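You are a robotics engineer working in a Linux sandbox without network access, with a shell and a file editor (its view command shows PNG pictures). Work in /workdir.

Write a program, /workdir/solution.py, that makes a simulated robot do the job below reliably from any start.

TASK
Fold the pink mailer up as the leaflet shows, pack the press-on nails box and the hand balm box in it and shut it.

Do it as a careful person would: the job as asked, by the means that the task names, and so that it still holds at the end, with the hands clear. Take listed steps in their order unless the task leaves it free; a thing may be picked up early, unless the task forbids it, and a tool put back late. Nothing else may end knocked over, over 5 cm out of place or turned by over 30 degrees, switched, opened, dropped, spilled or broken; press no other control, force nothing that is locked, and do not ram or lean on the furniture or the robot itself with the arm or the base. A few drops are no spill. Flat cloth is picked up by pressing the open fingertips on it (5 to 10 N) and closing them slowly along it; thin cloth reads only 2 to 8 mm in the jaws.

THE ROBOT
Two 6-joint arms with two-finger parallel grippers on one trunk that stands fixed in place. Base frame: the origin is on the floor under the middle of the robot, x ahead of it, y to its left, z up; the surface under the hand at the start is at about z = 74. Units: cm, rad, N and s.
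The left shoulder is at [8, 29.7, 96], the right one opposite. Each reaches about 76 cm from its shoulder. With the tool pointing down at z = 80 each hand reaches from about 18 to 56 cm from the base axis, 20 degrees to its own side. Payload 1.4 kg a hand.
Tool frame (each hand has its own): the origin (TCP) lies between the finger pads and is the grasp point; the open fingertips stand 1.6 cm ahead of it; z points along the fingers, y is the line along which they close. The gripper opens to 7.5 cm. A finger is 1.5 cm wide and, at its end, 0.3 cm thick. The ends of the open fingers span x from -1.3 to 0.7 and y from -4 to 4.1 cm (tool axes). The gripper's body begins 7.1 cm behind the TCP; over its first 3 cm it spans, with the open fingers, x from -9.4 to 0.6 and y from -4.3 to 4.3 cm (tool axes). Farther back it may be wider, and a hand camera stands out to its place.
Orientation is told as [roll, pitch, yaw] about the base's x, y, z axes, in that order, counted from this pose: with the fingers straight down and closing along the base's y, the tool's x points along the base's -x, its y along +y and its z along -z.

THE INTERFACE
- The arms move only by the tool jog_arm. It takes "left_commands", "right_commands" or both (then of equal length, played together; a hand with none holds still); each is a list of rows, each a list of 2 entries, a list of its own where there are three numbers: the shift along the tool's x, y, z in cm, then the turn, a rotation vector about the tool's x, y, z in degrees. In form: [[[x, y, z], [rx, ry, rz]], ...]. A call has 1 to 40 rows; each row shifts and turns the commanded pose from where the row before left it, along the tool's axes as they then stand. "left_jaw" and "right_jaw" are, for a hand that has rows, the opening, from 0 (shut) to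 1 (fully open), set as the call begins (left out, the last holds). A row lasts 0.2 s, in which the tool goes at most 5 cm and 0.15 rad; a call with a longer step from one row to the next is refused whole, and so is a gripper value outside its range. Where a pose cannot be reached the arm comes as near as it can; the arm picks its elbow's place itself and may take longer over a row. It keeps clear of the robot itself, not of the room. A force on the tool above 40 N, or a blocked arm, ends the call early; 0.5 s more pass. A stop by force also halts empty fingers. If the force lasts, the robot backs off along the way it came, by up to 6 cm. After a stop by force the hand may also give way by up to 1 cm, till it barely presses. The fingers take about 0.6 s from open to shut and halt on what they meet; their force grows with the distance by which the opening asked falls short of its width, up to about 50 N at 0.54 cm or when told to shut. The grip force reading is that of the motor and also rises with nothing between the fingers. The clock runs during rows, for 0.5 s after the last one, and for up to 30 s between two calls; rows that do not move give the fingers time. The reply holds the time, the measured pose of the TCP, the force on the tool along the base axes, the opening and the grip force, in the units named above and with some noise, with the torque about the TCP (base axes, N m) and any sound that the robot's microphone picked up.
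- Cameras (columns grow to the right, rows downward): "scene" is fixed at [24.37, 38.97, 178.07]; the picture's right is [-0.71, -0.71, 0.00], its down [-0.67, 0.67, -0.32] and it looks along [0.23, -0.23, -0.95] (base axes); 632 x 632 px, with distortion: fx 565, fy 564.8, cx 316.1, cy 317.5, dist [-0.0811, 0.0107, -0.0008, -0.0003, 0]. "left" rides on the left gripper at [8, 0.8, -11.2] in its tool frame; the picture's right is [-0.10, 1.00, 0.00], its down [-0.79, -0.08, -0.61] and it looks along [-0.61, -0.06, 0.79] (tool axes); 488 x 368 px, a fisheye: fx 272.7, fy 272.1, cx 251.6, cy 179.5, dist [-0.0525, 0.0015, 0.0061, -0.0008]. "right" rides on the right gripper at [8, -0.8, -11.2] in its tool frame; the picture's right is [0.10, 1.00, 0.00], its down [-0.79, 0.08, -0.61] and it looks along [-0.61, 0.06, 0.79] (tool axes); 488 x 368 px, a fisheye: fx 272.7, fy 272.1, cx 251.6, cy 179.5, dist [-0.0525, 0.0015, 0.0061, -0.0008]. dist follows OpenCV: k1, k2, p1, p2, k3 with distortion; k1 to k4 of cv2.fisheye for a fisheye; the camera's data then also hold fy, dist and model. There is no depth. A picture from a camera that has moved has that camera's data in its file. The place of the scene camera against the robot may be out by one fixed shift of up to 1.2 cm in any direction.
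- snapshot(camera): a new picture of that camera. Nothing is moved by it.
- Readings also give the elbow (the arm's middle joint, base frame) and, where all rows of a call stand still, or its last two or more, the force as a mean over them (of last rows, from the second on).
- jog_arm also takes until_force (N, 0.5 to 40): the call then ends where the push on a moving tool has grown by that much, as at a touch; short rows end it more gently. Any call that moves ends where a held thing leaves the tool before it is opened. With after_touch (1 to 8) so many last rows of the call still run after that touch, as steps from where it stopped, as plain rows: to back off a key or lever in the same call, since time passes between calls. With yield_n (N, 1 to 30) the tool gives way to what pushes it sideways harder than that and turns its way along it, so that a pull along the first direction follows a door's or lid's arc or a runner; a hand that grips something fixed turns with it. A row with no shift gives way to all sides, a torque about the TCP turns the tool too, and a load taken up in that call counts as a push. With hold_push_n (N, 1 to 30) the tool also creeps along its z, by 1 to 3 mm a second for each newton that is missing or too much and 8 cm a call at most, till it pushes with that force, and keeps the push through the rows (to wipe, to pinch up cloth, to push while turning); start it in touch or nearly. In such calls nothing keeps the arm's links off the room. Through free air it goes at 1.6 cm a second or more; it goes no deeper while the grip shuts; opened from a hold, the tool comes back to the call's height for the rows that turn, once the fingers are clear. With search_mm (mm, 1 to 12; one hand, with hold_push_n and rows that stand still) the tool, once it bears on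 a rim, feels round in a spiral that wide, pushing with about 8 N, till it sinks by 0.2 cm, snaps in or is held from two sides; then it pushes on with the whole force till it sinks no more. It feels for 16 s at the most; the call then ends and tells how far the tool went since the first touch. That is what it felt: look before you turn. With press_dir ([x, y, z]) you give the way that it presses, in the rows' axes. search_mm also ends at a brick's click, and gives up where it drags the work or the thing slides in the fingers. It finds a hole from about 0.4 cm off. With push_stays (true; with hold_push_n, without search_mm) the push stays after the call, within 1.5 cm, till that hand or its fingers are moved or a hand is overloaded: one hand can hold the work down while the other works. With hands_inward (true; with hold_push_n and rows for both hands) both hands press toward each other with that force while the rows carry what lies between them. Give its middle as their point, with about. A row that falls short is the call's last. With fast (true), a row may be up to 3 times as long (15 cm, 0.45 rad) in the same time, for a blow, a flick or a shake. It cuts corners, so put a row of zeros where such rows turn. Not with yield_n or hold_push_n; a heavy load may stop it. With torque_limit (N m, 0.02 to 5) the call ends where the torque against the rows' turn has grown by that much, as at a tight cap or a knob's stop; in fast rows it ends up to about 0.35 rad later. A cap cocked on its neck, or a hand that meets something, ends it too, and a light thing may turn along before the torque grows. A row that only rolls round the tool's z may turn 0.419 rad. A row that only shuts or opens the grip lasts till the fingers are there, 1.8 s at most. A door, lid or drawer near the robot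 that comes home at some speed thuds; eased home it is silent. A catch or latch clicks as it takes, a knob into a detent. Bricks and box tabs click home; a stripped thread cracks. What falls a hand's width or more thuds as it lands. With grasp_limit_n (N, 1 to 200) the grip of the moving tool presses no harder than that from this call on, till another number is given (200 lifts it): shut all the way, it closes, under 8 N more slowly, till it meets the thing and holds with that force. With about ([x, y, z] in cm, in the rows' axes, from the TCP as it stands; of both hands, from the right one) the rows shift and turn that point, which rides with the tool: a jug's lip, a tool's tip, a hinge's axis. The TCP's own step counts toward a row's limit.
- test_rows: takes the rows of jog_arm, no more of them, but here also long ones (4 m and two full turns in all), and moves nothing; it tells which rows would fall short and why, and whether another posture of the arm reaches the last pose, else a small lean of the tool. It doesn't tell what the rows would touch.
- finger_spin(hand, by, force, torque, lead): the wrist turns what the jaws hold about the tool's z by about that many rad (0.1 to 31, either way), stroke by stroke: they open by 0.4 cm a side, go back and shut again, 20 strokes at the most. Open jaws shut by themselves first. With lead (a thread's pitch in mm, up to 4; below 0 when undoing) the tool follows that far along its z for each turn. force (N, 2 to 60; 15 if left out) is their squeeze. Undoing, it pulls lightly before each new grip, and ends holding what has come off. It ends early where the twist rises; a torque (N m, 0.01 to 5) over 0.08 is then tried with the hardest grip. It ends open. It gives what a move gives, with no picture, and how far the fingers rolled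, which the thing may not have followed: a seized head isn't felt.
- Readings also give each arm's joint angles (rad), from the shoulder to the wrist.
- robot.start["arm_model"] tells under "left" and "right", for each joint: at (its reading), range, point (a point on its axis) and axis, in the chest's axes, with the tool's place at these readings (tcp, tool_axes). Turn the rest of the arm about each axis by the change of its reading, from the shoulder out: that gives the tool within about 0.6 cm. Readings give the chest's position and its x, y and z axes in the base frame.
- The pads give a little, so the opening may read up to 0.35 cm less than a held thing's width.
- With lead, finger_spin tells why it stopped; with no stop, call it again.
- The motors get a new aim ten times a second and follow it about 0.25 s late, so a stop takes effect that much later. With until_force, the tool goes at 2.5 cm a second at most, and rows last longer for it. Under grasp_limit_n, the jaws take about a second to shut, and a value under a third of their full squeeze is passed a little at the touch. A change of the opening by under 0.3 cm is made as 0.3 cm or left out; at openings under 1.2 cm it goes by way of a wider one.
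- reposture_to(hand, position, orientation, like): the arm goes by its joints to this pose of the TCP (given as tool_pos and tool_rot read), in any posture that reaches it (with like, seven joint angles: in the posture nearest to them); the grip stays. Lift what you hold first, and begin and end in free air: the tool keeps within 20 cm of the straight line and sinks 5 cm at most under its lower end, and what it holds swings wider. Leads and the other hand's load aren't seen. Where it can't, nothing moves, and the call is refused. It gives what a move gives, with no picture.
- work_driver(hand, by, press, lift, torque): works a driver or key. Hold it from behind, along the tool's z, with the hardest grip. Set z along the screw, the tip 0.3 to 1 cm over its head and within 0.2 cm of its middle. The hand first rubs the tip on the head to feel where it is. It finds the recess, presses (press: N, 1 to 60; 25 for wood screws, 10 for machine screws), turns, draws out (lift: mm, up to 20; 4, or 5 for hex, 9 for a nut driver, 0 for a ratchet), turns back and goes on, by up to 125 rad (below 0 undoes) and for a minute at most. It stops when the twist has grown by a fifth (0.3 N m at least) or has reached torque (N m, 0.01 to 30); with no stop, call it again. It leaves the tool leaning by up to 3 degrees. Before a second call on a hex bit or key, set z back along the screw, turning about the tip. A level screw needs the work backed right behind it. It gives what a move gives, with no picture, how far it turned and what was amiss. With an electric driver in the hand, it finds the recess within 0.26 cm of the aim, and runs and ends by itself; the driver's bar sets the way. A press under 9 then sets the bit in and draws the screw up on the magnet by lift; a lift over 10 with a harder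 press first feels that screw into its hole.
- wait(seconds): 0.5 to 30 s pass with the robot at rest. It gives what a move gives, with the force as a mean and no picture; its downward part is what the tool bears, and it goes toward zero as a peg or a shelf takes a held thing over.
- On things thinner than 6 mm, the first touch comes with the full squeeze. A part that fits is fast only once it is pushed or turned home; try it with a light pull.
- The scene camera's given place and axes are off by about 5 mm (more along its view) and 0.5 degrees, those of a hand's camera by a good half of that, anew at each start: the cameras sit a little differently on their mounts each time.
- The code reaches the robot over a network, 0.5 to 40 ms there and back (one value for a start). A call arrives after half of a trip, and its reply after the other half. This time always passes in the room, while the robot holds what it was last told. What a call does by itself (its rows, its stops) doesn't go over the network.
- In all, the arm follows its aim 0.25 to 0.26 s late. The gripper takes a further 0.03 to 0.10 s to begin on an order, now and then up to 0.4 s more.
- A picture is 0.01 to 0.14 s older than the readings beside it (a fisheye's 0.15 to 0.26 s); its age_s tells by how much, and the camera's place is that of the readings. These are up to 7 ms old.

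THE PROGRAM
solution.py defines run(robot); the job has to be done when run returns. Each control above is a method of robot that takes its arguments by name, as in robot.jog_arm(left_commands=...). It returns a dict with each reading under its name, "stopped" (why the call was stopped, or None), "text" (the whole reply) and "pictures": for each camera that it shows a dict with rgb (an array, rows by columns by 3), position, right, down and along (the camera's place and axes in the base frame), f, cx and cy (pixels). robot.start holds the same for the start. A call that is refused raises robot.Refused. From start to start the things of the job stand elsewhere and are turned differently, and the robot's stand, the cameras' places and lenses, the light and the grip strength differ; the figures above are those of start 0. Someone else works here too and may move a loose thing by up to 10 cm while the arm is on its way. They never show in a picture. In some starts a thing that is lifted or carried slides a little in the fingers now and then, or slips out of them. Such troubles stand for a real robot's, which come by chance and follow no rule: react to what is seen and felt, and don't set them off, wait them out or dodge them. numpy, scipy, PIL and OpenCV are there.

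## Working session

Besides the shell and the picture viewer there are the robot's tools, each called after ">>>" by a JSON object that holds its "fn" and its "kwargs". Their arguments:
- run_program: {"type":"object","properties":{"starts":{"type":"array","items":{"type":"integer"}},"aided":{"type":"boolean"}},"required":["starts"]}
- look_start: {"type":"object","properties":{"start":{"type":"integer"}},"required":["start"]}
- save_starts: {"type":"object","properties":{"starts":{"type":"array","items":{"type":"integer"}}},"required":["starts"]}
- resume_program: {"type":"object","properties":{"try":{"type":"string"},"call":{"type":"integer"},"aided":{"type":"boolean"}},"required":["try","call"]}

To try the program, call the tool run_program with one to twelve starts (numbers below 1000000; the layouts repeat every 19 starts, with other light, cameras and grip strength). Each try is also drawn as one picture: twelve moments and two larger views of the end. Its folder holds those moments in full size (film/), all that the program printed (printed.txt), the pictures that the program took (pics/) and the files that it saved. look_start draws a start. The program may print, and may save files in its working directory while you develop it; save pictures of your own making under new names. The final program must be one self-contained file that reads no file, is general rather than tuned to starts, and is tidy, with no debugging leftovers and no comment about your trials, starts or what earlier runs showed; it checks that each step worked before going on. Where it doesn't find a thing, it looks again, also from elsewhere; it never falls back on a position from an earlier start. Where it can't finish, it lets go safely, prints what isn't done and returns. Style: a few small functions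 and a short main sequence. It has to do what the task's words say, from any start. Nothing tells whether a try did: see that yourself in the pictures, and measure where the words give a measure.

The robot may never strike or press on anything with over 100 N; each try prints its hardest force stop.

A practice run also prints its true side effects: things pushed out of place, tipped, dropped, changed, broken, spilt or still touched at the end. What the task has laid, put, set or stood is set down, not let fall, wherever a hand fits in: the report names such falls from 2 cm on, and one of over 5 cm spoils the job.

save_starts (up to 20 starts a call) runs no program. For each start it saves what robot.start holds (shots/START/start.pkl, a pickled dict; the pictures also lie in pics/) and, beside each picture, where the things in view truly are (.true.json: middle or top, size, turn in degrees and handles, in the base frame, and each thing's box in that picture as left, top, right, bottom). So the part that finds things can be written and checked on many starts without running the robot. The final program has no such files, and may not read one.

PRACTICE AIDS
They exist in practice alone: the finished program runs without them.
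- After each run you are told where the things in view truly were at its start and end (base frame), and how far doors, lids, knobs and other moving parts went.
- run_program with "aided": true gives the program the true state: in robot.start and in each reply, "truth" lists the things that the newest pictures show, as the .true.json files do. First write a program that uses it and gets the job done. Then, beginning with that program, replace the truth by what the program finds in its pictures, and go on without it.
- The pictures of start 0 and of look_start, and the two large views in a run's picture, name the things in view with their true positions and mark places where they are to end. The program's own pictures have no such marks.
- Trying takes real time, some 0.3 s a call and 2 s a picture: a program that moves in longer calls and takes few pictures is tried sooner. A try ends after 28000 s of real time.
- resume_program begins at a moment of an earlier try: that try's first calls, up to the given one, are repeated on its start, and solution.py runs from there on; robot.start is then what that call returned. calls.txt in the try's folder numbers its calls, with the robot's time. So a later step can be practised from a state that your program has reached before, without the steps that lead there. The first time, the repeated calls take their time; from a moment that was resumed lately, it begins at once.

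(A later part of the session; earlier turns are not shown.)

```bash
cd /workdir/dev; cat p7_fold.py
```

```text
# ---------------------------------------------------------------- folding

FREE_EDGES = {"front": ((-2.9, -11.4, 0), -X),
              **{f"{side} {panel}": ((s * x, y, 0), -Y) for side, s in SIDE.items()
                 for panel, x, y in (("inner", 21.4, 0), ("outer", 21.4, 0), ("back ear", 14.15, 8.2))}}


class Crease:
    """Poses of an open hand that straddles a crease, given by where its outer fingertip is."""

    def __init__(self, job, panel, lean, back, opening):
        point, camera = FREE_EDGES[panel]
        self.panel, self.lean, self.back, self.opening = panel, lean, back, opening
        self.frame = panel_frames({**job.shape, panel: 0})[panel]
        inward = inv(self.frame) @ mailer_frame(job.shape)
        self.camera = X * np.sign(inward[0, :3] @ camera)
        self.along, self.length, _ = apply(inward, point)
        self.finger = TIP - self.camera[0] * opening / 2 * Y

    def at(self, angle, radius):
        lean = np.interp(angle, (10, 80), np.broadcast_to(self.lean, 2))
        axes = turn(X, -self.back) @ aim(-Z * cos(lean) - self.camera * sin(lean), self.camera)
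        return self.frame @ pose(axes, turn(X, angle) @ [self.along, radius, -CARD / 2] - axes @ self.finger)

    def way(self, angle):
        return self.frame[:3, :3] @ turn(X, angle) @ Z

    def swung(self, T, angle):
        return self.frame @ pose(turn(X, angle)) @ inv(self.frame) @ T


def nip_edge(job, panel):
    """Pinch a flat panel between its edge and the card behind its crease and tip it up, so that a gap stays under its edge."""
    def room(choice):
        crease = Crease(job, panel, choice[1], 1.3, OPEN)
        return min(8, job.arms.room(choice[0], *(crease.swung(crease.at(0, crease.length), a) for a in (0, 42))))

    across = FREE_EDGES[panel][0][0]
    hand, lean = max([(h, lean) for h in HANDS[::-1 if across > 0 else 1] for lean in (10, 18, 26)], key=room)
    crease, other = Crease(job, panel, lean, 1.3, OPEN), OTHER[hand]
    aside = job.lookout(other, 0 if SIDE[hand] * across > -5 else 16)
    job.travel({hand: raised(crease.at(0, crease.length + 0.4), 2.5), other: aside}, {hand: OPEN})
    job.arms.wait(0.5)
    if job.track([hand]) > 0.35:
        crease = Crease(job, panel, lean, 1.3, OPEN)
        start = crease.at(0, crease.length + 0.4)
        job.go(hand, [raised(start, 2.5)] * 2 + landing(hand, start, 16))
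        job.go(hand, [pushing(hand, crease.swung(start, a), -16 * Z, crease.finger * [1, -min(a / 8, 0.8), 1])
                      for a in (0.3, 0.6, 0.9, 1.2, 5, 11, 18, 25, 32, 39, 39.5, 40)], 0, grasp_limit_n=7.9)
        held = job.arms.opening(hand) > (3 if job.arms.squeeze(hand) > 1 else crease.length - 0.5)
        job.go(hand, [crease.swung(start, 38)] * 2 + [raised(crease.swung(start, 25), 4)], OPEN, grasp_limit_n=200)
        if held:
            job.shape[panel] = 14
            return True
    job.inspect()
    settle_blank(job, 3.5)
    return False


def lift_edge(job, panel):
    insist(f"the {panel} panel would not lift", 10, nip_edge, job, panel)


def pin(job, hand, axes, point, force, jaw=OPEN):
    pinned = job.tip(axes, point)
    job.travel({hand: raised(pinned, 2)}, {hand: jaw})
    job.go(hand, landing(hand, pinned, force))


def fold_over(job, hand, crease, force, limit):
    """Slip a finger under a lifted panel, press the panel over to an angle and let it spring back."""
    length, first, rest = crease.length, max(0, job.shape[crease.panel] - 30), 0.62 * limit - 10
    bite = 0.8 + 0.13 * length
    job.travel({hand: crease.at(first + 80 / length, length + 1.1)}, {hand: crease.opening})
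    job.go(hand, [crease.at(first + rise / length, length + beyond)
                  for rise, beyond in ((33, 0.9), (17, 0.8), (17, 0.1), (22, -bite / 3), (33, -2 * bite / 3))])
    angles = [a for a in (15, *np.linspace(35, limit, limit // 22), limit) if a > first + 10]
    job.sweep(hand, [(crease.at(a, length - bite), force * crease.way(np.clip(a - 10, 70, 150))) for a in angles], crease.finger)
    job.arms.wait(3.5)
    job.shape[crease.panel] = rest
    job.go(hand, [crease.at(a, length - bite) for a in np.linspace(limit, 0.65 * rest, 6)] + [crease.at(0.65 * rest, length + 2)])


def stands(job, panel):
    """Whether a panel that was folded over has sprung back to upright. If it still lies flat, its edge is lifted anew."""
    job.inspect(panel)
    if job.shape[panel] < 13:
        lift_edge(job, panel)
    return job.shape[panel] > 82


def fold_front(job):
    pin(job, "right", leaning(37, 0), (7.7, 5, CARD), 19)
    fold_over(job, "left", Crease(job, "front", 30, 8, OPEN), 4.5, 164)
    job.shape.update({side + " front ear": -35 for side in HANDS})
    return stands(job, "front")


def fold_back_ear(job, hand):
    if hand == "left":
        pin(job, "right", leaning(28, -30), (5.5, 7, CARD), 9)
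    else:
        pin(job, "left", leaning(12, -100), (-6, 15, CARD), 9)
    fold_over(job, hand, Crease(job, hand + " back ear", 15, 35, 4), 1, 173)
    return stands(job, hand + " back ear")


def hold_front(job, hand, along, press):
    """Pinch the standing front wall and bear down on it."""
    job.travel({hand: job.tip(leaning(32, 90 - 90 * SIDE[hand]), (along * SIDE[hand], -HALF_DEPTH, 3.5))}, {hand: 3.5})
    if job.pinch(hand):
        job.go(hand, [pushing(hand, job.arms.where(hand), -press * Z)])
    return job.holds_card(hand)


def swing_flap(job, hand, panel, heights, lean, first, force):
    """Turn an upright flap right round with one finger and pinch it to its wall, so that it springs back to square.
    Returns the width of that pinch."""
    def at(angle, gap=4.5):
        radius = np.interp(abs(angle), (20, 90, 120, 177), (3.4, 3.1, 2.6, 2))
        point = np.interp(angle, (35, 95), heights) * np.sign(frame[2, 0]), radius * cos(angle), radius * sin(angle)
        axes = leaning(lean, job.shape["yaw"] + 90 - 90 * SIDE[hand] + np.interp(angle, (70, 130), (twist, 3)))
        return pose(axes, apply(frame, point) - axes @ (TIP + gap / 2 * Y * np.sign(axes[:, 1] @ frame[:3, 2])))

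    def station(angle):
        give = 0.15 * force * cos(angle) * frame[:3, 2]
        return pose(p=give) @ at(angle), force * frame[:3, :3] @ turn(X, angle - 5) @ Z

    frame, twist, away = panel_frames({**job.shape, panel: 0})[panel], 6, pose(p=-(3 + 3.5 * cos(lean)) * Z)
    while twist < 24 and job.arms.room(hand, at(first) @ away, at(20), at(70) @ away) < 8:
        twist += 2
    job.travel({hand: at(first) @ away}, {hand: 4.5})
    job.go(hand, [at(first)])
    job.sweep(hand, [station(angle) for angle in range(124, first + 70, -23)[::-1]], tolerance=0.8)
    job.go(hand, [pushing(hand, at(177, 0), -0.5 * force * frame[:3, 1])], 0, hold=2)
    job.arms.wait(3.5)
    width = job.arms.opening(hand)
    job.go(hand, [at(angle) for angle in (120, 105, 90, 70)] + [at(70) @ away], 4.5)
    return width


def swung_in(job, panel, width):
    """Whether a flap is folded: two layers were pinched or, where the pinch was too shallow to tell, it looks square."""
    if 0.35 < width < 1.15:
        job.shape[panel] = 99
        job.inspect()
        return True
    job.inspect(panel)
    return 0.27 < width < 1.15 and job.shape[panel] > 80


def fold_front_ear(job, hand):
    panel, other = hand + " front ear", OTHER[hand]
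    width = swing_flap(job, hand, panel, (3.35, 3.35), 32, -95, 1) if hold_front(job, other, 6.2, 3) else 0
    job.release(other, 3)
    return swung_in(job, panel, width)


def swing_held(job, hand, panel, angle, push=0, press=0):
    """Turn a panel that a hand holds to an angle, pushing along the way and pressing down (N)."""
    hinge, start = panel_frames(job.shape)[panel], job.arms.where(hand)
    path = [hinge @ pose(turn(X, a)) @ inv(hinge) @ start for a in np.linspace(0, angle - job.shape[panel], 12)]
    job.go(hand, [pushing(hand, T, push * unit(np.cross(hinge[:3, 0], (T - hinge)[:3, 3])) - press * Z) for T in path[1:]])
    job.shape[panel] = angle


def raise_back(job):
    """Turn the back wall up by its left ear, as far as one grip allows. True if it is upright; the ear is then still held."""
    ear = panel_frames({**job.shape, "left back ear": 92})["left back ear"]
    grip = pose(leaning(-8, job.shape["yaw"] - 90), apply(ear, (3.6, 3.4, 0)))
    job.travel({"left": raised(grip, 6.5)}, {"left": 4})
    pin(job, "right", leaning(30, 0), (4.3, 0, CARD), 14, 0)
    job.go("left", [grip])
    if job.pinch("left"):
        swing = min(65, 87 - job.shape["back"])
        swing_held(job, "left", "back", job.shape["back"] + swing, push=2.5)
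        if job.shape["back"] > 77:
            job.watch("right", "back")
        if swing + 88 - job.shape["back"] < 76:
            swing_held(job, "left", "back", 88, press=4)
            return True
        job.arms.wait(3)
    if job.holds_card("left"):
        swing_held(job, "left", "back", 0.63 * job.shape["back"] - 10)
    job.release("left", 2.5)
    job.go("left", [job.arms.where("left") @ pose(p=-6 * Z)])
    job.inspect("back")
    return False


def hold_side(job, hand):
    """Take the mailer over by pinching one side, which keeps the back wall up and the mailer from turning."""
    job.watch(hand, "back")
    if job.shape["back"] < 78:
        job.release("left", 3.5)
        job.inspect("back")
        insist("the back wall would not stand", 6, raise_back, job)
    grip = job.tip(leaning(33, -90), (8.6 * SIDE[hand], 0.1, 0.9))
    job.travel({hand: raised(grip, 6.5)}, {hand: 4.5})
    job.go(hand, [raised(grip, 1), grip], speed=10)
    job.release(OTHER[hand] if job.pinch(hand) else hand, 3.5)
    return job.holds_card(hand)


def carry(job, hand, x, y):
    """Slide the mailer, held by one side, to a place square to the robot. True if it is there and still held."""
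    if not job.holds_card(hand):
        insist(f"the mailer's {hand} side could not be held", 3, hold_side, job, hand)
    job.watch(OTHER[hand])
    start = job.arms.where(hand)
    end = flat_pose(x, y, -88) @ inv(mailer_frame(job.shape)) @ start
    job.go(hand, [start, raised(start, 0.4), raised(end, 0.4), raised(end, -0.4)], speed=10)
    end = job.arms.where(hand)
    job.go(hand, [pushing(hand, end, -6 * Z, apply(inv(end), (x, y, TABLE)))])
    job.shape.update(x=x, y=y, yaw=-88)
    job.watch(OTHER[hand])
    return job.holds_card(hand) and norm((job.shape["x"] - x, job.shape["y"] - y)) < 2


def roll_side(job, hand):
    """Push a side flap upright, roll the hand about its outer fingertip so that the inner one breaks the rim's crease,
    and pinch the doubled wall flat near its foot. True if it is between the fingers."""
    def at(out, up, roll, lean=33):
        return job.tip(turn(Y, s * roll) @ leaning(lean, -90), (s * (HALF_LENGTH + out), -0.4, up), -s * gap / 2)

    def press_on(T, push, press):
        job.arms.move({hand: [job.push(hand, T, (-s * push, 0, -press))], other: [job.push(other, held, (s * push, 0, -6))]}, 10)

    s, gap, other = SIDE[hand], 3.3, OTHER[hand]
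    held = job.arms.where(other)
    job.travel({hand: at(14, 4, 45, 10)}, {hand: gap})
    job.go(hand, [at(7, 5.3, 50, 20), at(2, 5.4, 50)], speed=10)
    for roll, push, press in ((50, 3.5, 1), (35, 4, 3), (18, 3.5, 4.5), (0, 2.5, 5.5)):
        press_on(at(0, 5 + roll / 150, roll), push, press)
    if job.place_of(hand)[2] < 6.2:
        press_on(at(0.4, 2.8, 0), 0, 3)
        job.arms.wait(3)
        for _ in range(4):
            job.go(hand, [pushing(hand, job.tip(leaning(24, -90), (s * (HALF_LENGTH - 1), -1.2, 1.4)), -2 * Z)], gap)
            if job.pinch(hand) and job.arms.opening(hand) > 0.65:
                return True
            if job.arms.opening(hand) < 1:
                break
    job.release(hand, gap)
    job.go(hand, [raised(job.arms.where(hand), 7 - job.place_of(hand)[2]), at(7, 6, 50, 20), at(14, 4, 45, 10)])
    return False


def seat_tabs(job, hand):
    """Ease the pinch on a doubled wall and draw it down. True once its tabs have clicked into their slots."""
    job.arms.heard = ""
    start = job.arms.where(hand)
    for grip in (7.9, 6, 7.9, 10, 4.5):
        job.go(hand, [job.arms.where(hand)], 0, hold=1, grasp_limit_n=grip)
        for press in (9, 13, 17, 21):
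            job.go(hand, [pushing(hand, start, -press * Z)], speed=8)
            if "click" in job.arms.heard:
                job.go(hand, [pose(start[:3, :3], job.arms.where(hand)[:3, 3])], 0, grasp_limit_n=200)
                return True
        job.release(hand, 2)
        job.go(hand, [start])
        job.pinch(hand)
    return False


def fold_side(job, hand, y):
    outer, other = hand + " outer", OTHER[hand]
    insist("the mailer could not be moved", 4, carry, job, other, 38.5, y)
    if job.shape[outer] < 25:
        fold_over(job, hand, Crease(job, outer, (10, 28), 35, 4), 1, 94)
        job.watch(hand, outer)
    if job.shape[outer] < 25 or not roll_side(job, hand):
        return False
    if not seat_tabs(job, hand):
        raise Trouble(f"the {hand} wall's tabs would not click home")
    job.shape.update({f"{hand} {panel}": 90 for panel in ("outer", "rim", "inner", "front ear", "back ear")}, front=90, back=89)
    job.release(other, 3.5)
    return True


def fold_mailer(job):
    set_out_blank(job)
    for panel in ("right inner", "right back ear", "left inner", "left back ear", "front"):
        lift_edge(job, panel)
    job.inspect()
    insist("the front wall would not stand", 4, fold_front, job)
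    for hand in HANDS:
        insist(f"the {hand} front ear would not fold in", 4, fold_front_ear, job, hand)
    for hand in HANDS:
        insist(f"the {hand} back ear would not fold in", 4, fold_back_ear, job, hand)
    insist("the back wall would not stand", 6, raise_back, job)
    for hand, y in (("left", job.shape["y"]), ("right", min(job.shape["y"] + 3, 23))):
        insist(f"the {hand} wall would not fold", 5, fold_side, job, hand, y)
    insist("the mailer could not be moved", 4, carry, job, "right", 34, 15)
    job.release("right", 3.5)
    job.inspect()
```

```bash
cd /workdir/dev; cat p8_pack.py p9_shut.py; cat e8.py e9.py mk.sh; cat aid.py
```

```text
# ---------------------------------------------------------------- packing

BOX_HEIGHT, BOARD = 1.7, 0.8


class Box:
    """One of the cartons: its looks and where it lies."""

    def __init__(self, name, colour, length, width):
        self.name, self.colour, self.length, self.width = name, colour, length, width
        self.edge = along_outline(np.array([(1, 1), (-1, 1), (-1, -1), (1, -1)]) * (length / 2, width / 2))
        self.frame = None

    def faces(self, frame):
        return [apply(frame, self.edge + z * Z) for z in np.linspace(0, BOX_HEIGHT, 4)]


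def support(job, view, place):
    """The height of what a carton lies on at a place: the mailer's contents, the board or the table."""
    if (np.abs(apply(inv(mailer_frame(job.shape)), (*place, 0))[:2]) < (HALF_LENGTH, HALF_DEPTH)).all():
        return TABLE + job.filled
    near = norm(GRID[..., :2] - place, axis=2) < 5.5
    wood, grey = (view.from_above(mask)[near].sum() for mask in (view.masks["wood"], view.masks["grey"] & ~view.masks["black"]))
    return TABLE + BOARD * (grey > wood)


def see_box(job, box, camera):
    """Look for a carton within the right hand's reach. True if it was found."""
    view = job.eyes.look(camera)
    patch = view.masks[box.colour] | view.masks["white"]
    blobs = cv2.connectedComponents((distance_to(patch) < 2).astype(np.uint8))[1]
    patch &= np.isin(blobs, blobs[opened(view.masks[box.colour], 3)])
    evidence = view.from_above(patch, TABLE + 2)
    evidence = (evidence - cv2.blur(evidence, (35, 35))) * (norm((GRID - shoulder("right"))[..., :2], axis=2) < 76)
    score, *place = best_match(evidence, lambda yaw: box.faces(flat_pose(0, 0, yaw))[:1], range(0, 180, 5))
    if score < 0.45:
        return False
    z = support(job, view, place[:2])
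    numbers, misses = fit([Outline(view, patch, ~view.masks["black"])],
                          lambda numbers: [(box.faces(flat_pose(*(place + numbers), z)), view.frame)], [1.5, 1.5, 10])
    box.frame = flat_pose(*(place + numbers), z)
    return (misses < 2.5).sum() > max(25, 0.4 * len(misses))


def grasp_pose(job, box):
    """The pose that takes a carton across its middle and can also set it down in the mailer; None if out of reach."""
    yaw = turn_vector(box.frame[:3, :3])[2]
    for lean in range(24, 37, 3):
        poses = [pose(axes, box.frame[:3, 3] + 0.25 * Z - axes @ TIP) for axes in (leaning(lean, yaw), leaning(lean, yaw + 180))]
        best = max(poses, key=lambda T: job.arms.room("right", raised(T, 3)))
        if job.arms.room("right", raised(best, 3)) > 6:
            return best


def hover_pose(job, box):
    grasp = grasp_pose(job, box)
    return reaching("right", box.frame[:3, 3] + 9 * Z, 15) if grasp is None else grasp @ pose(p=-9 * Z)


def find_box(job, box):
    """Find a carton and bring the right hand over it for a close look."""
    for spot in (None, (22, -45), (40, -30), (45, -10)):
        if spot:
            job.travel({"right": reaching("right", (*spot, TABLE + 18), 30)}, {"right": OPEN})
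        seen = see_box(job, box, "scene") or see_box(job, box, "right")
        for _ in range(4 * seen):
            before = box.frame
            job.travel({"right": hover_pose(job, box)}, {"right": OPEN})
            job.arms.wait(0.5)
            if not see_box(job, box, "right"):
                break
            if norm((box.frame - before)[:2, 3]) < 2.5:
                return
    raise Trouble(f"the {box.name} was not found")


def turn_box(job, box):
    """Hook one end of a far carton and pull it round, so that the carton points more toward the shoulder."""
    ends = [apply(box.frame, (end * (box.length / 2 - 1.2), 0, 0.8)) for end in (1, -1)]
    end = min(ends, key=lambda point: norm(point - shoulder("right")))
    out = box.frame[:3, 1] * np.sign(box.frame[:3, 1] @ (end - shoulder("right")))
    behind, pulled = (reaching("right", end + out * (box.width / 2 + step), 25) for step in (2.2, -4.5))
    job.travel({"right": raised(behind, 4)}, {"right": 0})
    job.go("right", [raised(behind, 1), behind, pulled, between(pulled, behind, 0.2), raised(between(pulled, behind, 0.2), 4)], speed=6)


def bring_box(job, box):
    """Take a carton and set it down in the middle of the mailer, unless it is lost on the way."""
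    def over(u, height):
        return job.tip(leaning(lean, 0), (u, -0.25 - 2 * (height > 8), height))

    def held():
        return abs(job.arms.opening("right") - box.width) < 0.7

    grasp = grasp_pose(job, box)
    lean = np.degrees(np.arccos(-grasp[2, 2]))
    job.go("right", [raised(grasp, 3), raised(grasp, 1), raised(grasp, 0.4), grasp], speed=10)
    job.go("right", [], 0, hold=2, grasp_limit_n=7.9)
    if held():
        job.go("right", [raised(grasp, 3), raised(grasp @ pose(p=-5 * Z), 4), over(23, 9)])
        job.track(["scene", "left"])
    if held():
        job.go("right", [over(0, 9)])
    if held():
        job.go("right", [over(0, 6)] + landing("right", over(0, job.filled + 0.25), 1), speed=8)
        job.release("right", box.width + 0.6)
        job.go("right", [over(0, 6), over(0, 10)], speed=10)
    job.go("right", [], OPEN, hold=2, grasp_limit_n=200)


def packed(job, box):
    corners = apply(inv(mailer_frame(job.shape)) @ box.frame, box.edge)
    return (np.abs(corners[:, :2] - (0, 0.5)) < (7.6, 5.3)).all()


def pack(job, box):
    """One attempt to get a carton into the mailer. True if it is then seen to lie there."""
    job.travel({"right": job.lookout("right", 6)}, {"right": OPEN})
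    find_box(job, box)
    if grasp_pose(job, box) is None:
        turn_box(job, box)
        return False
    bring_box(job, box)
    job.track(CAMERAS)
    return see_box(job, box, "right") and packed(job, box)


def pack_boxes(job):
    job.watch("left")
    for box in (Box("press-on nails box", "purple", 9.5, 5.2), Box("hand balm box", "green", 10.0, 4.0)):
        insist(f"the {box.name} would not go in", 12, pack, job, box)
        job.filled += BOX_HEIGHT
    job.inspect()


# ---------------------------------------------------------------- shutting

def fold_wing(job, hand):
    panel, other = hand + " wing", OTHER[hand]
    width = swing_flap(job, hand, panel, (1.5, 4), 56, -50, 3) if hold_front(job, other, -1.5, 18) else 0
    job.release(other, 3)
    return swung_in(job, panel, width)


def bend_tuck(job):
    """Take the tuck flap from the right and twist it over, leaning the lid back to spare the wrist."""
    def at(angle):
        axes = aim((-cos(22), -sin(22), 0), -Y)
        lid = np.interp(angle, (45, 102), (0, -25))
        return panel_frames({**job.shape, "lid": lid, "tuck": angle})["tuck"] @ pose(axes, (5.2, 2.6, 0) - axes @ TIP)

    away, bent = pose(p=-10 * Z), False
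    if hold_front(job, "left", 2.5, 12):
        job.travel({"right": job.tip(leaning(56, 0), (17, 4, 11))}, {"right": 6})
        job.go("right", [at(0) @ away, at(0) @ away, at(0)])
        if job.pinch("right"):
            job.go("right", [at(angle) for angle in range(0, 103, 17)])
            job.arms.wait(3.5)
            bent = job.holds_card("right") and norm(turn_vector((inv(at(102)) @ job.arms.where("right"))[:3, :3])) < 15
            job.go("right", [at(angle) for angle in (80, 65, 50)])
            job.shape["tuck"] = 48
        held = job.arms.goal["right"]
        job.go("right", [held, held, held @ away], 3)
    job.release("left", 3)
    job.inspect()
    return bent


def fork(job, y, z, pitch, press=3, side=0.0):
    """The left hand astride the lid's edge: one fingertip for the tuck flap, one for the lid."""
    return pushing("left", job.tip(turn(X, pitch) @ leaning(28, 180), (0, y, z), side), -press * Z, TIP + side * Y)


def tuck_in(job):
    """Lower the fork until the tuck flap is bent under the lid, then swing the two down as one, behind the front wall."""
    job.go("left", [raised(job.arms.where("left"), 12), fork(job, 7.7, 23, 0, 0)], 6)
    for y, z, pitch, gap in ((7.7, 20.4, -9, 6), (3.3, 16.5, -20, 6), (2.3, 14, -20, 6), (2, 10.1, -20, 5.2)):
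        job.go("left", [fork(job, y, z, pitch)], gap, speed=6)
    job.go("left", [pushing("left", job.arms.where("left"), -5 * Z)], 4.7)
    _, y, z = job.place_of("left", -2.35)
    job.shape["lid"] = np.degrees(np.arctan2(HALF_DEPTH - y, z - 6)) - 19
    swing_held(job, "left", "lid", 75, press=3)


def close_lid(job):
    """Tuck the lid in and press it home. True if it stays shut."""
    job.go("right", [job.lookout("right", 6)])
    tuck_in(job)
    radius = norm(job.place_of("left", 2.35) - (0, HALF_DEPTH, 6))
    for lid, pitch, gap, press in ((76, 15, 5.2, 3), (80, 5, 6.2, 3), (91, -4, 6.2, 4), (91, -4, 6.2, 9)):
        job.go("left", [fork(job, HALF_DEPTH - radius * sin(lid), 6.1 + radius * cos(lid), pitch, press, gap / 2)], gap, speed=6)
    job.arms.wait(3.5)
    job.shape.update(lid=90, tuck=90)
    job.go("left", [job.arms.where("left"), fork(job, 0, 20, 0, 0)], speed=6)
    job.go("left", [raised(job.lookout("left"), 9)])
    job.inspect("lid")
    return job.shape["lid"] > 83


def shut_mailer(job):
    for hand in HANDS:
        insist(f"the {hand} wing would not fold in", 4, fold_wing, job, hand)
    insist("the tuck flap would not bend", 3, bend_tuck, job)
    insist("the lid would not stay shut", 3, close_lid, job)


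# ---------------------------------------------------------------- main sequence

def let_go(job):
    """Open both hands and draw them back from whatever they touch."""
    for hand in HANDS:
        job.release(hand, min(OPEN, job.arms.opening(hand) + 2.5))
        job.go(hand, [job.arms.where(hand) @ pose(p=-8 * Z)], speed=8)


def run(robot):
    job = Job(robot)
    to_do = {"folded": fold_mailer, "packed": pack_boxes, "shut": shut_mailer}
    try:
        for name, stage in list(to_do.items()):
            stage(job)
            del to_do[name]
        print("The mailer is folded, packed and shut.")
    except (Trouble, robot.Refused) as trouble:
        let_go(job)
        print(f"The mailer is not {', not '.join(to_do)}: {trouble}.")


def steps(job):
    if "robot_dev" not in sys.modules: traced(job, "fold_front", "fold_wing", "seat_tabs", "close_lid")
    fold_mailer(job)
    pack_boxes(job)
    shut_mailer(job)


def run(robot):
    play(robot, steps)


SPOTS = "efg"
FOLDS = dict(front=90, back=90, **{f"{h}_{p}": 90 for h in HANDS for p in ("outer", "rim", "inner", "front_ear", "back_ear")})
def steps(job):
    if "robot_dev" not in sys.modules: traced(job, "close_lid")
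    job.shape.update({"left wing": 99, "right wing": 99})
    insist("the tuck flap would not bend", 3, bend_tuck, job)
    insist("the lid would not stay shut", 3, close_lid, job)


def run(robot):
    play(robot, steps, "064_start1", 477)
#!/bin/bash
# usage: mk.sh eN.py  -> solution.py = parts + aid + experiment ; L.py = parts + aid
cd /workdir/dev; cat p[0-9]*.py aid.py > L.py; cat L.py $@ > ../solution.py; cp ../solution.py S.py

import builtins, pickle, copy, sys, traceback
OUT = open("out.txt", "w") if "robot_dev" not in sys.modules else sys.stdout
def print(*a, **k):
    builtins.print(*a, file=OUT, flush=True, **k)
np.set_printoptions(precision=2, suppress=True, linewidth=200)
SHORT = {"front wall": "F", "back wall": "B", "right outer wall": "Ro", "left outer wall": "Lo", "right wall top": "Rt", "left wall top": "Lt",
         "right inner wall": "Ri", "left inner wall": "Li", "right front ear": "RF", "left front ear": "LF", "right back ear": "RB", "left back ear": "LB",
         "lid": "lid", "left lid wing": "Lw", "right lid wing": "Rw", "tuck flap": "T"}
def truth(r):
    ang, M, info = {}, None, None
    for t in r.get("truth") or []:
        if t["name"] == "pink mailer":
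            M = flat_pose(*t["centre"][:2], t["yaw"]); info = (t["centre"], t["yaw"], t["tilt"])
        elif "now" in t:
            ang[SHORT[t["name"][12:]]] = t["now"]
    return M, ang, info
class Spy:
    """Logs every call with its reply."""
    def __init__(self, robot):
        self._robot, self.log, self.start, self.Refused, self.arms, self.tag, self.extra = robot, [], robot.start, robot.Refused, None, "", None
    def __getattr__(self, name):
        def call(**kw):
            f = sys._getframe(1); names = []
            while f and f.f_code.co_name != "run":
                names.append(f.f_code.co_name); f = f.f_back
            r = getattr(self._robot, name)(**kw)
            a = self.arms
            st = copy.deepcopy({k: v for k, v in vars(a).items() if k not in ("robot", "reply", "heard")}) if a else None
            self.log.append(dict(tag=self.tag or ">".join([n for n in names[::-1] if n[0] != "<" and n not in ("play", "steps", "insist", "logged", "move", "go")][1:4]), name=name, r=r, arms=st, extra=copy.deepcopy(self.extra()) if self.extra else None))
            if r.get("stopped") or "out of reach" in r.get("text", ""):
                print("!! call", len(self.log), r.get("stopped"), [(k, r[k]) for k in r if "reach" in k])
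            for line in r.get("text", "").split("\n"):
                if any(w in line for w in ("click", "sound", "hear", "thud")): print("   SOUND at call", len(self.log), line)
            return r
        return call
    def save(self):
        for e in self.log:
            for p in e["r"].get("pictures", {}).values():
                if "rgb" in p: p["jpg"] = cv2.imencode(".jpg", np.ascontiguousarray(p.pop("rgb")), [cv2.IMWRITE_JPEG_QUALITY, 88])[1]
        pickle.dump(self.log, open("log.pkl", "wb"))
def begin(robot, run=None, n=0):
    spy = Spy(robot)
    if run:
        old = pickle.load(open(f"/workdir/runs/{run}/log.pkl", "rb"))[:n]
        spy.start = [e["r"] for e in old if "left_tool_pos" in e["r"]][-1]
        spy.log = [dict(e, r={k: v for k, v in e["r"].items() if k != "pictures"}) for e in old]
    spy.arms = g = Arms(spy)
    if run: vars(g).update(copy.deepcopy(old[-1]["arms"]))
    return g
def state(g, tag, cams=("scene",)):
    A = {}; M = I = None
    g.robot.tag = tag
    for c in cams:
        m, ang, info = truth(g.robot.snapshot(camera=c)); A.update(ang)
        if m is not None: M, I = m, info
    g.robot.tag = ""
    print("##", len(g.robot.log), f"t={g.reply['time_s']}", tag, I, " ".join(f"{k}={A[k]:.0f}" for k in SHORT.values() if k in A and abs(A[k]) > 0.6))
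    return M, A
def show(g, s, tag=""):
    M, C = g.where(s), g.goal[s]
    print("  ", len(g.robot.log), tag, s[0], "goal", C[:3, 3].round(1), "err", (M[:3, 3] - C[:3, 3]).round(2), "dq", (inverse(s, M) - inverse(s, C)).round(1), "F", g.reply[s + "_ft_force"], "w", g.opening(s))
def begin(robot, run=None, n=0):
    spy = Spy(robot)
    if run:
        old = pickle.load(open(f"/workdir/runs/{run}/log.pkl", "rb"))
        spy.start = pickle.load(open(f"/workdir/runs/{run}/start.pkl", "rb"))
    pickle.dump(spy.start, open("start.pkl", "wb"))
    job = Job(spy); spy.arms = job.arms
    spy.extra = lambda: ({k: v for k, v in vars(job).items() if k not in ("arms", "eyes")}, {k: v for k, v in vars(job.eyes).items() if k not in ("arms", "robot")})
    if run:
        spy.log = [dict(e, r={k: v for k, v in e["r"].items() if k != "pictures"}) for e in old[:n]]
        job.arms.reply = [e["r"] for e in old[:n] if "left_tool_pos" in e["r"]][-1]
        vars(job.arms).update(copy.deepcopy(old[n - 1]["arms"]))
        vars(job).update(old[n - 1]["extra"][0]); vars(job.eyes).update(old[n - 1]["extra"][1])
    return job
def mark(job, tag):
    """A point to resume from."""
    spy = job.arms.robot
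    spy.log[-1]["extra"] = copy.deepcopy(spy.extra()); spy.log[-1]["arms"] = copy.deepcopy({k: v for k, v in vars(job.arms).items() if k not in ("robot", "reply", "heard")})
    A = {}; I = None
    for e in spy.log[::-1]:
        if e["name"] != "snapshot":
            if A: break
            continue
        _, ang, info = truth(e["r"]); A = {**ang, **A}; I = I or info
    print("@@", len(spy.log), f"t={job.arms.reply['time_s']}", tag, "| est", " ".join(f"{job.shape[k]:.1f}" for k in PLACE), " ".join(f"{k}={job.shape[NAME[k]]:.0f}" for k in A if abs(job.shape[NAME[k]] - A[k]) > 8 or k == "B" and A[k] > 1), "| true", I, " ".join(f"{k}={A[k]:.0f}" for k in SHORT.values() if k in A and abs(A[k]) > 0.6))
NAME={"F":"front","B":"back","lid":"lid","T":"tuck"}
for c_,s_ in (("L","left"),("R","right")):
    NAME.update({c_+"o":s_+" outer",c_+"t":s_+" rim",c_+"i":s_+" inner",c_+"F":s_+" front ear",c_+"B":s_+" back ear",c_+"w":s_+" wing"})
def felt(g, h, tip=TIP):
    q = inverse(h, g.where(h))
    tau = np.radians(inverse(h, g.sent[h]) - inverse(h, g.read_pose(h)) - JOINT_LAG * g.drive[h] + JOINT_SAG) * JOINT_STIFFNESS
    J = np.array([(apply(forward(h, q + dq), tip) - apply(forward(h, q - dq), tip)) / np.radians(200) for dq in np.eye(6)])
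    wgt = 1 / (JOINT_LAG * JOINT_STIFFNESS)
    return np.linalg.lstsq(J * wgt[:, None], tau * wgt, rcond=None)[0]
def probe(job, h, c, panel, tag=""):
    g = job.arms; W = g.where(h); f = c.finger * [1, g.opening(h) / 2 / abs(c.finger[1]), 1]
    _, A, I = truth(g.robot.snapshot(camera=h))
    print("  ", len(g.robot.log), h[0], panel, tag, "out", (apply(inv(c.frame) @ W, f) + Z * CARD / 2)[1:], "in", (apply(inv(c.frame) @ W, f * [1, -1, 1]) + Z * CARD / 2)[1:], "F", (c.frame[:3, :3].T @ felt(g, h, f)).round(0)[1:],
          "w", g.opening(h), g.reply[h + "_finger_force"], [v for k, v in A.items() if NAME[k] == panel], I and I[0][:2])
TRACE = True
def trace(job, h, tip=TIP, tag=""):
    if not TRACE and "lead" in tag: return
    g = job.arms; _, A, I = truth(g.robot.snapshot(camera=h)); old = getattr(g.robot, "_last", None) if "_last" in vars(g.robot) else {}
    print("    .", len(g.robot.log), h[0], apply(inv(mailer_frame(job.shape)) @ g.where(h), tip).round(1), tag, " ".join(f"{k}={v:.0f}" for k, v in A.items() if abs(v - old.get(k, 0)) > 1.5), I and (*I[0], *I[1:]) if I and I != old.get("I") else "")
    g.robot._last = {**old, **{k: v for k, v in A.items() if abs(v - old.get(k, 0)) > 1.5}, "I": I or old.get("I")}
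def boxes(job, box, camera, score, misses):
    t = [t for t in job.arms.robot.log[-1]["r"].get("truth") or [] if t["name"] == box.name]
    print("   box", len(job.arms.robot.log), camera, box.colour, f"{score:.2f} {(misses < 2.5).mean():.2f}", box.frame[:3, 3].round(1), round(turn_vector(box.frame[:3, :3])[2]) % 180, "| true", t and (t[0]["centre"], t[0]["yaw"] % 180, t[0]["tilt"]))

_insist = insist
def insist(problem, tries, step, *arguments):
    def logged(*a):
        ok = step(*a)
        mark(a[0], ("ok " if ok else "FAIL ") + step.__name__ + " " + " ".join(getattr(x, "colour", str(x) if isinstance(x, str) else "") for x in a[1:]))
        return ok
    return _insist(problem, tries, logged, *arguments)
_see_box = see_box
def see_box(job, box, camera):
    ok = _see_box(job, box, camera)
    t = [t for t in job.arms.robot.log[-1]["r"].get("truth") or [] if t["name"] == box.name]
    if not ok or t and (norm(box.frame[:2, 3] - t[0]["centre"][:2]) > 1.3) or not t:
        print("   box", len(job.arms.robot.log), camera, box.colour, ok, box.frame is not None and (box.frame[:3, 3].round(1), round(turn_vector(box.frame[:3, :3])[2]) % 180), "| true", t and (t[0]["centre"], t[0]["yaw"] % 180, t[0]["tilt"]))
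    return ok
main = run
def play(robot, steps, *resume):
    job = begin(robot, *resume)
    try:
        steps(job)
        print("DONE")
    except Trouble as e:
        print("TROUBLE", e); let_go(job)
    except Exception:
        print(traceback.format_exc()[-900:])
    finally:
        job.arms.robot.save()

def traced(job, *names):
    """Trace after every go() made inside the named functions."""
    go = job.go
    def wrapped(hand, *a, **k):
        r = go(hand, *a, **k)
        stack = [f.name for f in traceback.extract_stack()]
        if any(n in stack for n in names) and "travel" not in stack:
            w = job.arms.opening(hand)
            tip = min((TIP + s * w / 2 * Y for s in (-1, 1)), key=lambda t: apply(job.arms.where(hand), t)[0])
            trace(job, hand, tip, f"w{w}")
        return r
    Job.go = staticmethod(wrapped)
```

```bash
cd /workdir/dev; cat vis4.py; cat dv.py; cat p4_see.py; cat chk.py
```

```text
from dv import *
import L as LL
def marks(run,pat): return [int(l.split()[1]) for l in open(f"/workdir/runs/{run}/out.txt") if l.startswith("@@") and re.search(pat,l.split("|")[0])]
def fit_keys(O,shape,keys,spread):
    def scene_of(n):
        t=changed(shape,keys,n); return [(mailer_faces(t,o.view.frame[:3,3]),o.view.frame) for o in O]
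    n,m=fit(O,scene_of,spread); return changed(shape,keys,n),(m<3).sum()/max(len(m),60)
def tr(L,n):
    A={}
    for e in L[n-3:n]: A.update(truth(e['r'])[1])
    return A
if __name__=="__main__":
  ims=[]
  for run in sys.argv[1:]:
    L=load(run)
    for n in marks(run,"bend_tuck"):
        O=[card_outline(logged_view(e)[1]) for e in L[n-3:n]]; sh=dict(L[n-1]['extra'][0]['shape'],tuck=52,back=90); A=tr(L,n)
        s,q=fit_keys(O,sh,PLACE+("lid",),[1,1,4,5]); s2,q2=fit_keys(O,sh,PLACE+("lid","tuck"),[1,1,4,5,5])
        print(run,n,"true",A['B'],A['lid'],A['T'],"fit lid %.1f x %.2f q %.2f | lid %.1f T %.1f"%(s['lid'],s['x']-sh['x'],q,s2['lid'],s2['tuck']))
    for n in marks(run,"close_lid"):
        V=[logged_view(e)[1] for e in L[n-3:n]]; O=[card_outline(v) for v in V]; sh=L[n-4]['extra'][0]['shape']; A=tr(L,n); out=[]
        for a in (90,75,53,20):
            s,q=fit_mailer(O,folded(sh,"lid",a)); out.append(f"{a}: q{q:.2f} dx{s['x']-sh['x']:.1f} ag{sum(o.agreement(mailer_faces(s,o.view.frame[:3,3])) for o in O):.0f}")
        print("   close",n,A.get('lid'),*out)
import robot_dev
from L import *
import glob, time, json
def load(run):
    d=sorted(glob.glob('/workdir/runs/*'))[run] if isinstance(run,int) else sorted(glob.glob(f'/workdir/runs/{run}*'),key=len)[0]
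    L=pickle.load(open(d+'/log.pkl','rb'))
    for e in L:
        for p in e['r'].get('pictures',{}).values():
            if 'jpg' in p: p['rgb']=cv2.imdecode(p['jpg'],1)
    return L
NAME={"F":"front","B":"back","lid":"lid","T":"tuck"}
for c,s in (("L","left"),("R","right")):
    NAME.update({c+"o":s+" outer",c+"t":s+" rim",c+"i":s+" inner",c+"F":s+" front ear",c+"B":s+" back ear",c+"w":s+" wing"})
LONG={"pink mailer "+k:NAME[v] for k,v in SHORT.items()}
def true_shape(things_lists, shape=None):
    sh=dict(shape or FLAT); piv={}; c=None
    for T in things_lists:
        for t in T or []:
            if t['name']=='pink mailer': c=t; sh.update(x=t['centre'][0],y=t['centre'][1],yaw=t['yaw'])
            elif 'now' in t: sh[LONG[t['name']]]=t['now']; piv[LONG[t['name']]]=t
    if 'x' not in sh: return sh
    use=[n for n in piv if 'ear' not in n and 'wing' not in n]
    def res(p):
        f=panel_frames(dict(sh,x=p[0],y=p[1],yaw=p[2]))
        return np.concatenate([f[n][:2,3]-piv[n]['pivot'][:2] for n in use]+[[p[0]-sh['x'],p[1]-sh['y'],(p[2]-sh['yaw'])*0.1]])
    p=least_squares(res,[sh['x'],sh['y'],sh['yaw']]).x
    return dict(sh,x=p[0],y=p[1],yaw=p[2])
def overlay(view,faces,frame=None,col=(255,0,0),im=None,k=1):
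    if im is None: im=cv2.resize(view.picture['rgb'][:,:,::-1],None,fx=k,fy=k,interpolation=cv2.INTER_CUBIC)
    for f in faces: cv2.polylines(im,[np.round(((view.pixels(f,frame)+.5)*k-.5)*8).astype(np.int32)],True,col,1,cv2.LINE_AA,3)
    return im
def grid(ims,cols,path='/workdir/v/a.png'):
    ims=list(ims); h,w=ims[0].shape[:2]; ims=[cv2.resize(i,(w,h)) for i in ims]
    while len(ims)%cols: ims.append(ims[0]*0)
    cv2.imwrite(path,np.vstack([np.hstack(ims[i:i+cols]) for i in range(0,len(ims),cols)]))
def nudge(p): return pose(turn(p[:3]),p[3:6])
def rpose(r,h): return pose(Rotation.from_euler("xyz", r[h + "_tool_rot"]).as_matrix() @ DOWN, r[h + "_tool_pos"])
def logged_view(e):
    c=list(e['r']['pictures'])[0]; v=View(e['r']['pictures'][c]); J,E=e['extra']
    if c=='scene': v.frame=nudged(v.frame,E['scene_error'])
    else: v.frame=forward(c,inverse(c,v.frame@inv(E['mount'][c]))+e['arms']['offset'][c])@pose(p=E['shift'][c])@E['mount'][c]
    return c,v
def replay_job(L, calls):
    """A job whose eyes show logged pictures."""
    job=Job.__new__(Job); vars(job).update(copy.deepcopy(L[calls[0]-1]['extra'][0])); V=dict(logged_view(L[i-1]) for i in calls)
    job.eyes=type('E',(),{'look':staticmethod(lambda c:V[c])})(); return job,V


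# ---------------------------------------------------------------- pictures

COLOURS = {"grey": (0.03, -0.05), "wood": (0.16, -0.29), "pink": (0.3, -0.01), "red": (0.9, 0.05),
           "purple": (0.25, 0.3), "green": (-0.25, -0.18), "teal": (-0.45, 0.05), "blue": (-0.3, 0.4)}
CELL = 0.4
GRID = np.stack(np.meshgrid(np.arange(-10, 100, CELL), np.arange(-70, 80, CELL), 0), -1)[:, :, 0]


def cells(points):
    return (np.asarray(points)[..., :2] - GRID[0, 0, :2]) / CELL


def best_match(evidence, outlines_at, yaws):
    """Slide and turn a figure over a map of evidence. Returns the share of it that is borne out, its x, y and yaw."""
    found = []
    for yaw in yaws:
        outlines = [outline[:, :2] / CELL for outline in outlines_at(yaw)]
        low, high = np.vstack(outlines).min(0), np.vstack(outlines).max(0)
        figure = np.zeros((high - low + 2).astype(int)[::-1], np.float32)
        for outline in outlines:
            cv2.fillPoly(figure, [np.round(outline - low).astype(np.int32)], 1)
        _, score, _, corner = cv2.minMaxLoc(cv2.matchTemplate(evidence, figure / figure.sum(), cv2.TM_CCORR))
        found.append((score, *((corner - low) * CELL + GRID[0, 0, :2]), yaw))
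    return max(found)


def colour_masks(rgb, level):
    """Sort the pixels by hue (log red and log blue over green), allowing for the camera's colour cast."""
    hue = level[..., [0, 2]] - level[..., [1]]
    lit, known = rgb.max(2) > 45, np.array(list(COLOURS.values()), np.float32)
    for _ in range(2):
        label = np.argmin([((hue - c) ** 2).sum(2) for c in known], 0)
        casts = [np.median(hue[lit & (label == k)] - known[k], 0) for k in range(3) if (lit & (label == k)).sum() > 2000]
        hue = hue - np.sum(casts, 0) / 3
    return {name: np.where(lit, label, 0) == k for k, name in enumerate(COLOURS)}


def opened(mask, size):
    return cv2.morphologyEx(mask.astype(np.uint8), cv2.MORPH_OPEN, np.ones((size, size), np.uint8)) > 0


def distance_to(mask):
    return cv2.distanceTransform((~mask).astype(np.uint8), cv2.DIST_L2, cv2.DIST_MASK_PRECISE)


def sample(image, pixels):
    return map_coordinates(image, [pixels[..., 1], pixels[..., 0]], output=float, order=1, mode="nearest")


def largest(mask):
    _, labels, stats, _ = cv2.connectedComponentsWithStats(mask.astype(np.uint8))
    return labels == 1 + np.argmax(np.r_[stats[1:, cv2.CC_STAT_AREA], 0])


def camera_frame(picture):
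    axes = np.array([picture[k] for k in ("right", "down", "along")]).T
    return pose(Rotation.from_matrix(axes).as_matrix(), picture["position"])


class View:
    """One picture, its colours and its camera."""

    def __init__(self, picture):
        self.picture = picture
        self.frame = camera_frame(picture)
        level = np.log(cv2.GaussianBlur(picture["rgb"].astype(np.float32), (0, 0), 0.8) + 8)
        self.masks = colour_masks(picture["rgb"], level)
        self.masks["wood"] &= level[..., 0] > np.percentile(level[..., 0], 85) - 0.7
        bright = np.median(level[..., 1][self.masks["wood"] | self.masks["pink"]])
        self.masks["white"] = self.masks["grey"] & (level[..., 2] > bright - 0.05)
        self.masks["black"] = self.masks["grey"] & (level[..., 1] < bright - 1.0)
        self.gradient = np.hypot(cv2.Sobel(level[..., 1], -1, 1, 0), cv2.Sobel(level[..., 1], -1, 0, 1))

    def pixels(self, points, frame=None):
        p, k = self.picture, self.picture["dist"]
        x, y, z = np.moveaxis(apply(inv(self.frame if frame is None else frame), points), -1, 0)
        r = np.hypot(x, y) + 1e-9
        t = np.arctan2(r, z) if p["model"] == "fisheye" else r / z
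        scale = t * np.polyval([*(k if p["model"] == "fisheye" else k[:2])[::-1], 1], np.minimum(t * t, 2.5)) / r
        return np.stack([x * scale * p["f"] + p["cx"], y * scale * p["fy"] + p["cy"]], -1)

    def from_above(self, image, z=TABLE):
        """The image laid out over the cells of GRID, as if all that it shows were at height z."""
        pixels = self.pixels(GRID + z * Z).astype(np.float32)
        return cv2.remap(image.astype(np.float32), pixels, None, cv2.INTER_LINEAR)

    def draw(self, faces, frame=None, line=cv2.FILLED):
        image = np.zeros(self.picture["rgb"].shape[:2], np.uint8)
        for face in faces:
            cv2.drawContours(image, [np.round(self.pixels(face, frame)).astype(np.int32)], 0, 1, line)
        return image > 0


class Outline:
    """The border of one colour in a view, as a signed distance, and where nothing hides that border."""

    def __init__(self, view, inside, outside):
        self.view, self.inside = view, opened(inside, 3)
        hidden = np.pad(opened(~self.inside & ~opened(outside, 3), 5)[1:-1, 1:-1], 1, constant_values=True)
        self.outside = ~self.inside & ~hidden
        self.distance = cv2.GaussianBlur(np.minimum(distance_to(self.inside), 99) - np.minimum(distance_to(self.outside), 99), (0, 0), 1)
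        self.clear = distance_to(hidden)
        self.contrast = np.clip(view.gradient - 0.15, 0, 0.5) * (self.distance < 3)

    def visible_border(self, faces, frame):
        pixels = self.view.pixels(np.vstack(faces), frame)
        drawn = ~opened(~self.view.draw(faces, frame), 5)
        return (sample(distance_to(~drawn), pixels) < 2) & (sample(self.clear, pixels) > 3)

    def agreement(self, faces):
        """How well faces cover the colour and their edges the contrasts in it."""
        drawn, edges = self.view.draw(faces), self.view.draw(faces, line=3)
        return self.contrast[edges].sum() + (self.inside[drawn].sum() - self.outside[drawn].sum()) / 10


def card_outline(view):
    return Outline(view, view.masks["pink"], view.masks["wood"])


def fit(outlines, scene_of, spread):
    """Fit numbers (each zero, give or take its spread) so that scene_of(numbers), a list of (faces, camera frame),
    lies on the outlines. Returns the numbers and how far each border point still misses, in pixels."""
    def misses(numbers):
        return np.concatenate([sample(o.distance, o.view.pixels(np.vstack(faces)[pick], frame))
                               for o, pick, (faces, frame) in zip(outlines, picks, scene_of(numbers))])

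    spread, z = np.asarray(spread, float), np.zeros(len(spread))
    for tolerance in (12, 6, 3, 1.5, 1.5):
        picks = [o.visible_border(*seen) for o, seen in zip(outlines, scene_of(z * spread))]
        z = least_squares(lambda z: np.r_[soften(misses(z * spread), tolerance), 3 * z], z, max_nfev=8).x
    return z * spread, np.abs(misses(z * spread))


def soften(misses, tolerance):
    return np.sign(misses) * tolerance * np.sqrt(np.log1p((misses / tolerance) ** 2))
from dry import *
job=check(S.steps, "v" in sys.argv, **getattr(S,"FOLDS",{}))
n=[int(a) for a in sys.argv[1:] if a.isdigit()]
if n: draw([job.arms.robot.trace[k-1] for k in n])
```

```bash
cd /workdir; cat o3.sh o4.sh o5.sh; cat dev/w3.py; ./o5.sh '066*'
```

```text
#!/bin/bash
# o3.sh RUN_startS [grep -E pattern] [width]
for d in runs/$1; do echo "== $d"; sed -e 's/left /l/g; s/right /r/g; s/front ear/FE/g; s/back ear/BE/g; s/  */ /g; s/, 74\.[12]\]/]/; s/hand out of reach, approached as far as the arm can//; s/; the commanded pose is now the measured one//; s/ (the readings are from after the stop)//' $d/out.txt | grep -E "${2:-.}" | cut -c1-${3:-200}; done
#!/bin/bash
# like o3 but drops the finished tray's angles
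./o3.sh "$1" "$2" 400 | sed 's/[RL]t=9[0-9]//g; s/[RL]i=9[0-9]//g; s/[RL]o=90//g; s/[RL]t=8[0-3]//g; s/np.float64//g; s/  */ /g' | cut -c1-${3:-170}
#!/bin/bash
# one line per start: failed attempts, stops, troubles
cd /workdir; ./o3.sh "$1" 'FAIL|TROUBLE|!!|Error|DONE|thud' 400 | sed 's/| est.*//; s/stopped in row [0-9]* //; s/the held thing lthe tool \[\]/LEFT/' | cut -c1-130 | awk '/^==/{printf "\n%s ",$2; next}{printf "%s; ",$0}' | sed 's/@@ //g; s/FAIL //g; s/t=[0-9.]* //g; s/nip_edge //g; s/runs\///; s/ ;/;/g'; echo
"""w3.py pattern runs : traced swings, one line per attempt (tip relative to the wing hinge: out, fwd, along)"""
import sys,re,glob
for d in sorted(glob.glob('/workdir/runs/'+sys.argv[1])):
    cur=[]; A={}; tilt=0
    for l in open(d+'/out.txt'):
        l=l.replace('np.float64','')
        if l.startswith('@@'):
            if 'fold_wing' in l:
                h=l.split('fold_wing ')[1][0]; k=h.upper()+'w'
                print(d[-7:],l.split()[3],h,' '.join(f"{abs(p[0])-8.2:.1f},{5.65-p[1]:.1f},{p[2]-6:.0f}:{a.get(k,0)}/{a.get('lid',0)}"+(f"t{t}" if t>1 else "")+(f"w{w}" if w<4.3 else "") for hh,p,w,a,t in cur if hh==h and abs(p[0])<12.5 and p[1]<7.5))
            cur=[]
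        m=re.match(r'\s+\. \d+ (\w) \[(.*?)\] w([\d.]+)(.*)',l)
        if m:
            A.update({k:int(v) for k,v in re.findall(r'(\w+)=(-?\d+)',m[4])}); t=re.search(r', (\d+)\)',m[4]); tilt=int(t[1]) if t else tilt
            cur.append((m[1],list(map(float,m[2].split())),float(m[3]),dict(A),tilt))

066_start11 !! call 42 (lhand): LEFT; 50 linner; 79 front; 245 raise_back; !! call 464 (lhand): LEFT; 479 fold_wing l; 514 fold_wing l; 551 fold_wing l; !! call 574 (lhand): LEFT; 678 close_lid; 712 close_lid; 746 close_lid; TROUBLE the lid would not stay shut; 
066_start13 57 lBE; 78 front; 245 raise_back; !! call 352 None [('r', "row 1 (row 1: the arm can't take that pose from this posture; short by 0.0 cm and 0.052 rad)")]; TROUBLE the rwall's tabs would not click home; 
066_start15 49 linner; 78 front; 243 raise_back; !! call 409 None [('r', "row 6 (row 6: the arm would meet the robot's body; short by 2.4 cm and 0.122 rad)")]; !! call 411 None [('r', "row 1 (row 1: the arm would meet the robot's body; short by 2.4 cm and 0.105 rad)")]; !! call 511 (rhand): LEFT; !! call 538 (lhand): the force on the tool passed its limit at 40 N []; DONE; 
066_start16 77 front; 90 front; 103 front; 270 raise_back; !! call 419 (rhand): LEFT; 427 pack purple; !! call 560 (lhand): the force on the tool passed its limit at 40 N []; 602 close_lid; DONE; 
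066_start18 !! call 5 None [('r', "row 16 (row 16: the arm would meet the robot's body; short by 3.1 cm and 0.105 rad)")]; 41 rinner; 62 rBE; 99 front; 112 front; 125 front; 138 front; 303 raise_back; 621 close_lid; 655 close_lid; 689 close_lid; TROUBLE the lid would not stay shut; 
066_start5 65 front; 78 front; !! call 84 (lhand): LEFT; !! call 85 (lhand): LEFT; 93 front; 264 raise_back; 489 fold_wing l; 528 fold_wing l; 567 fold_wing l; 606 fold_wing l; TROUBLE the lwing would not fold in; 
066_start6 65 front; 78 front; 243 raise_back; TROUBLE the lwall's tabs would not click home; 
066_start8 41 rBE; 78 front; 243 raise_back; 573 close_lid; DONE; 
```

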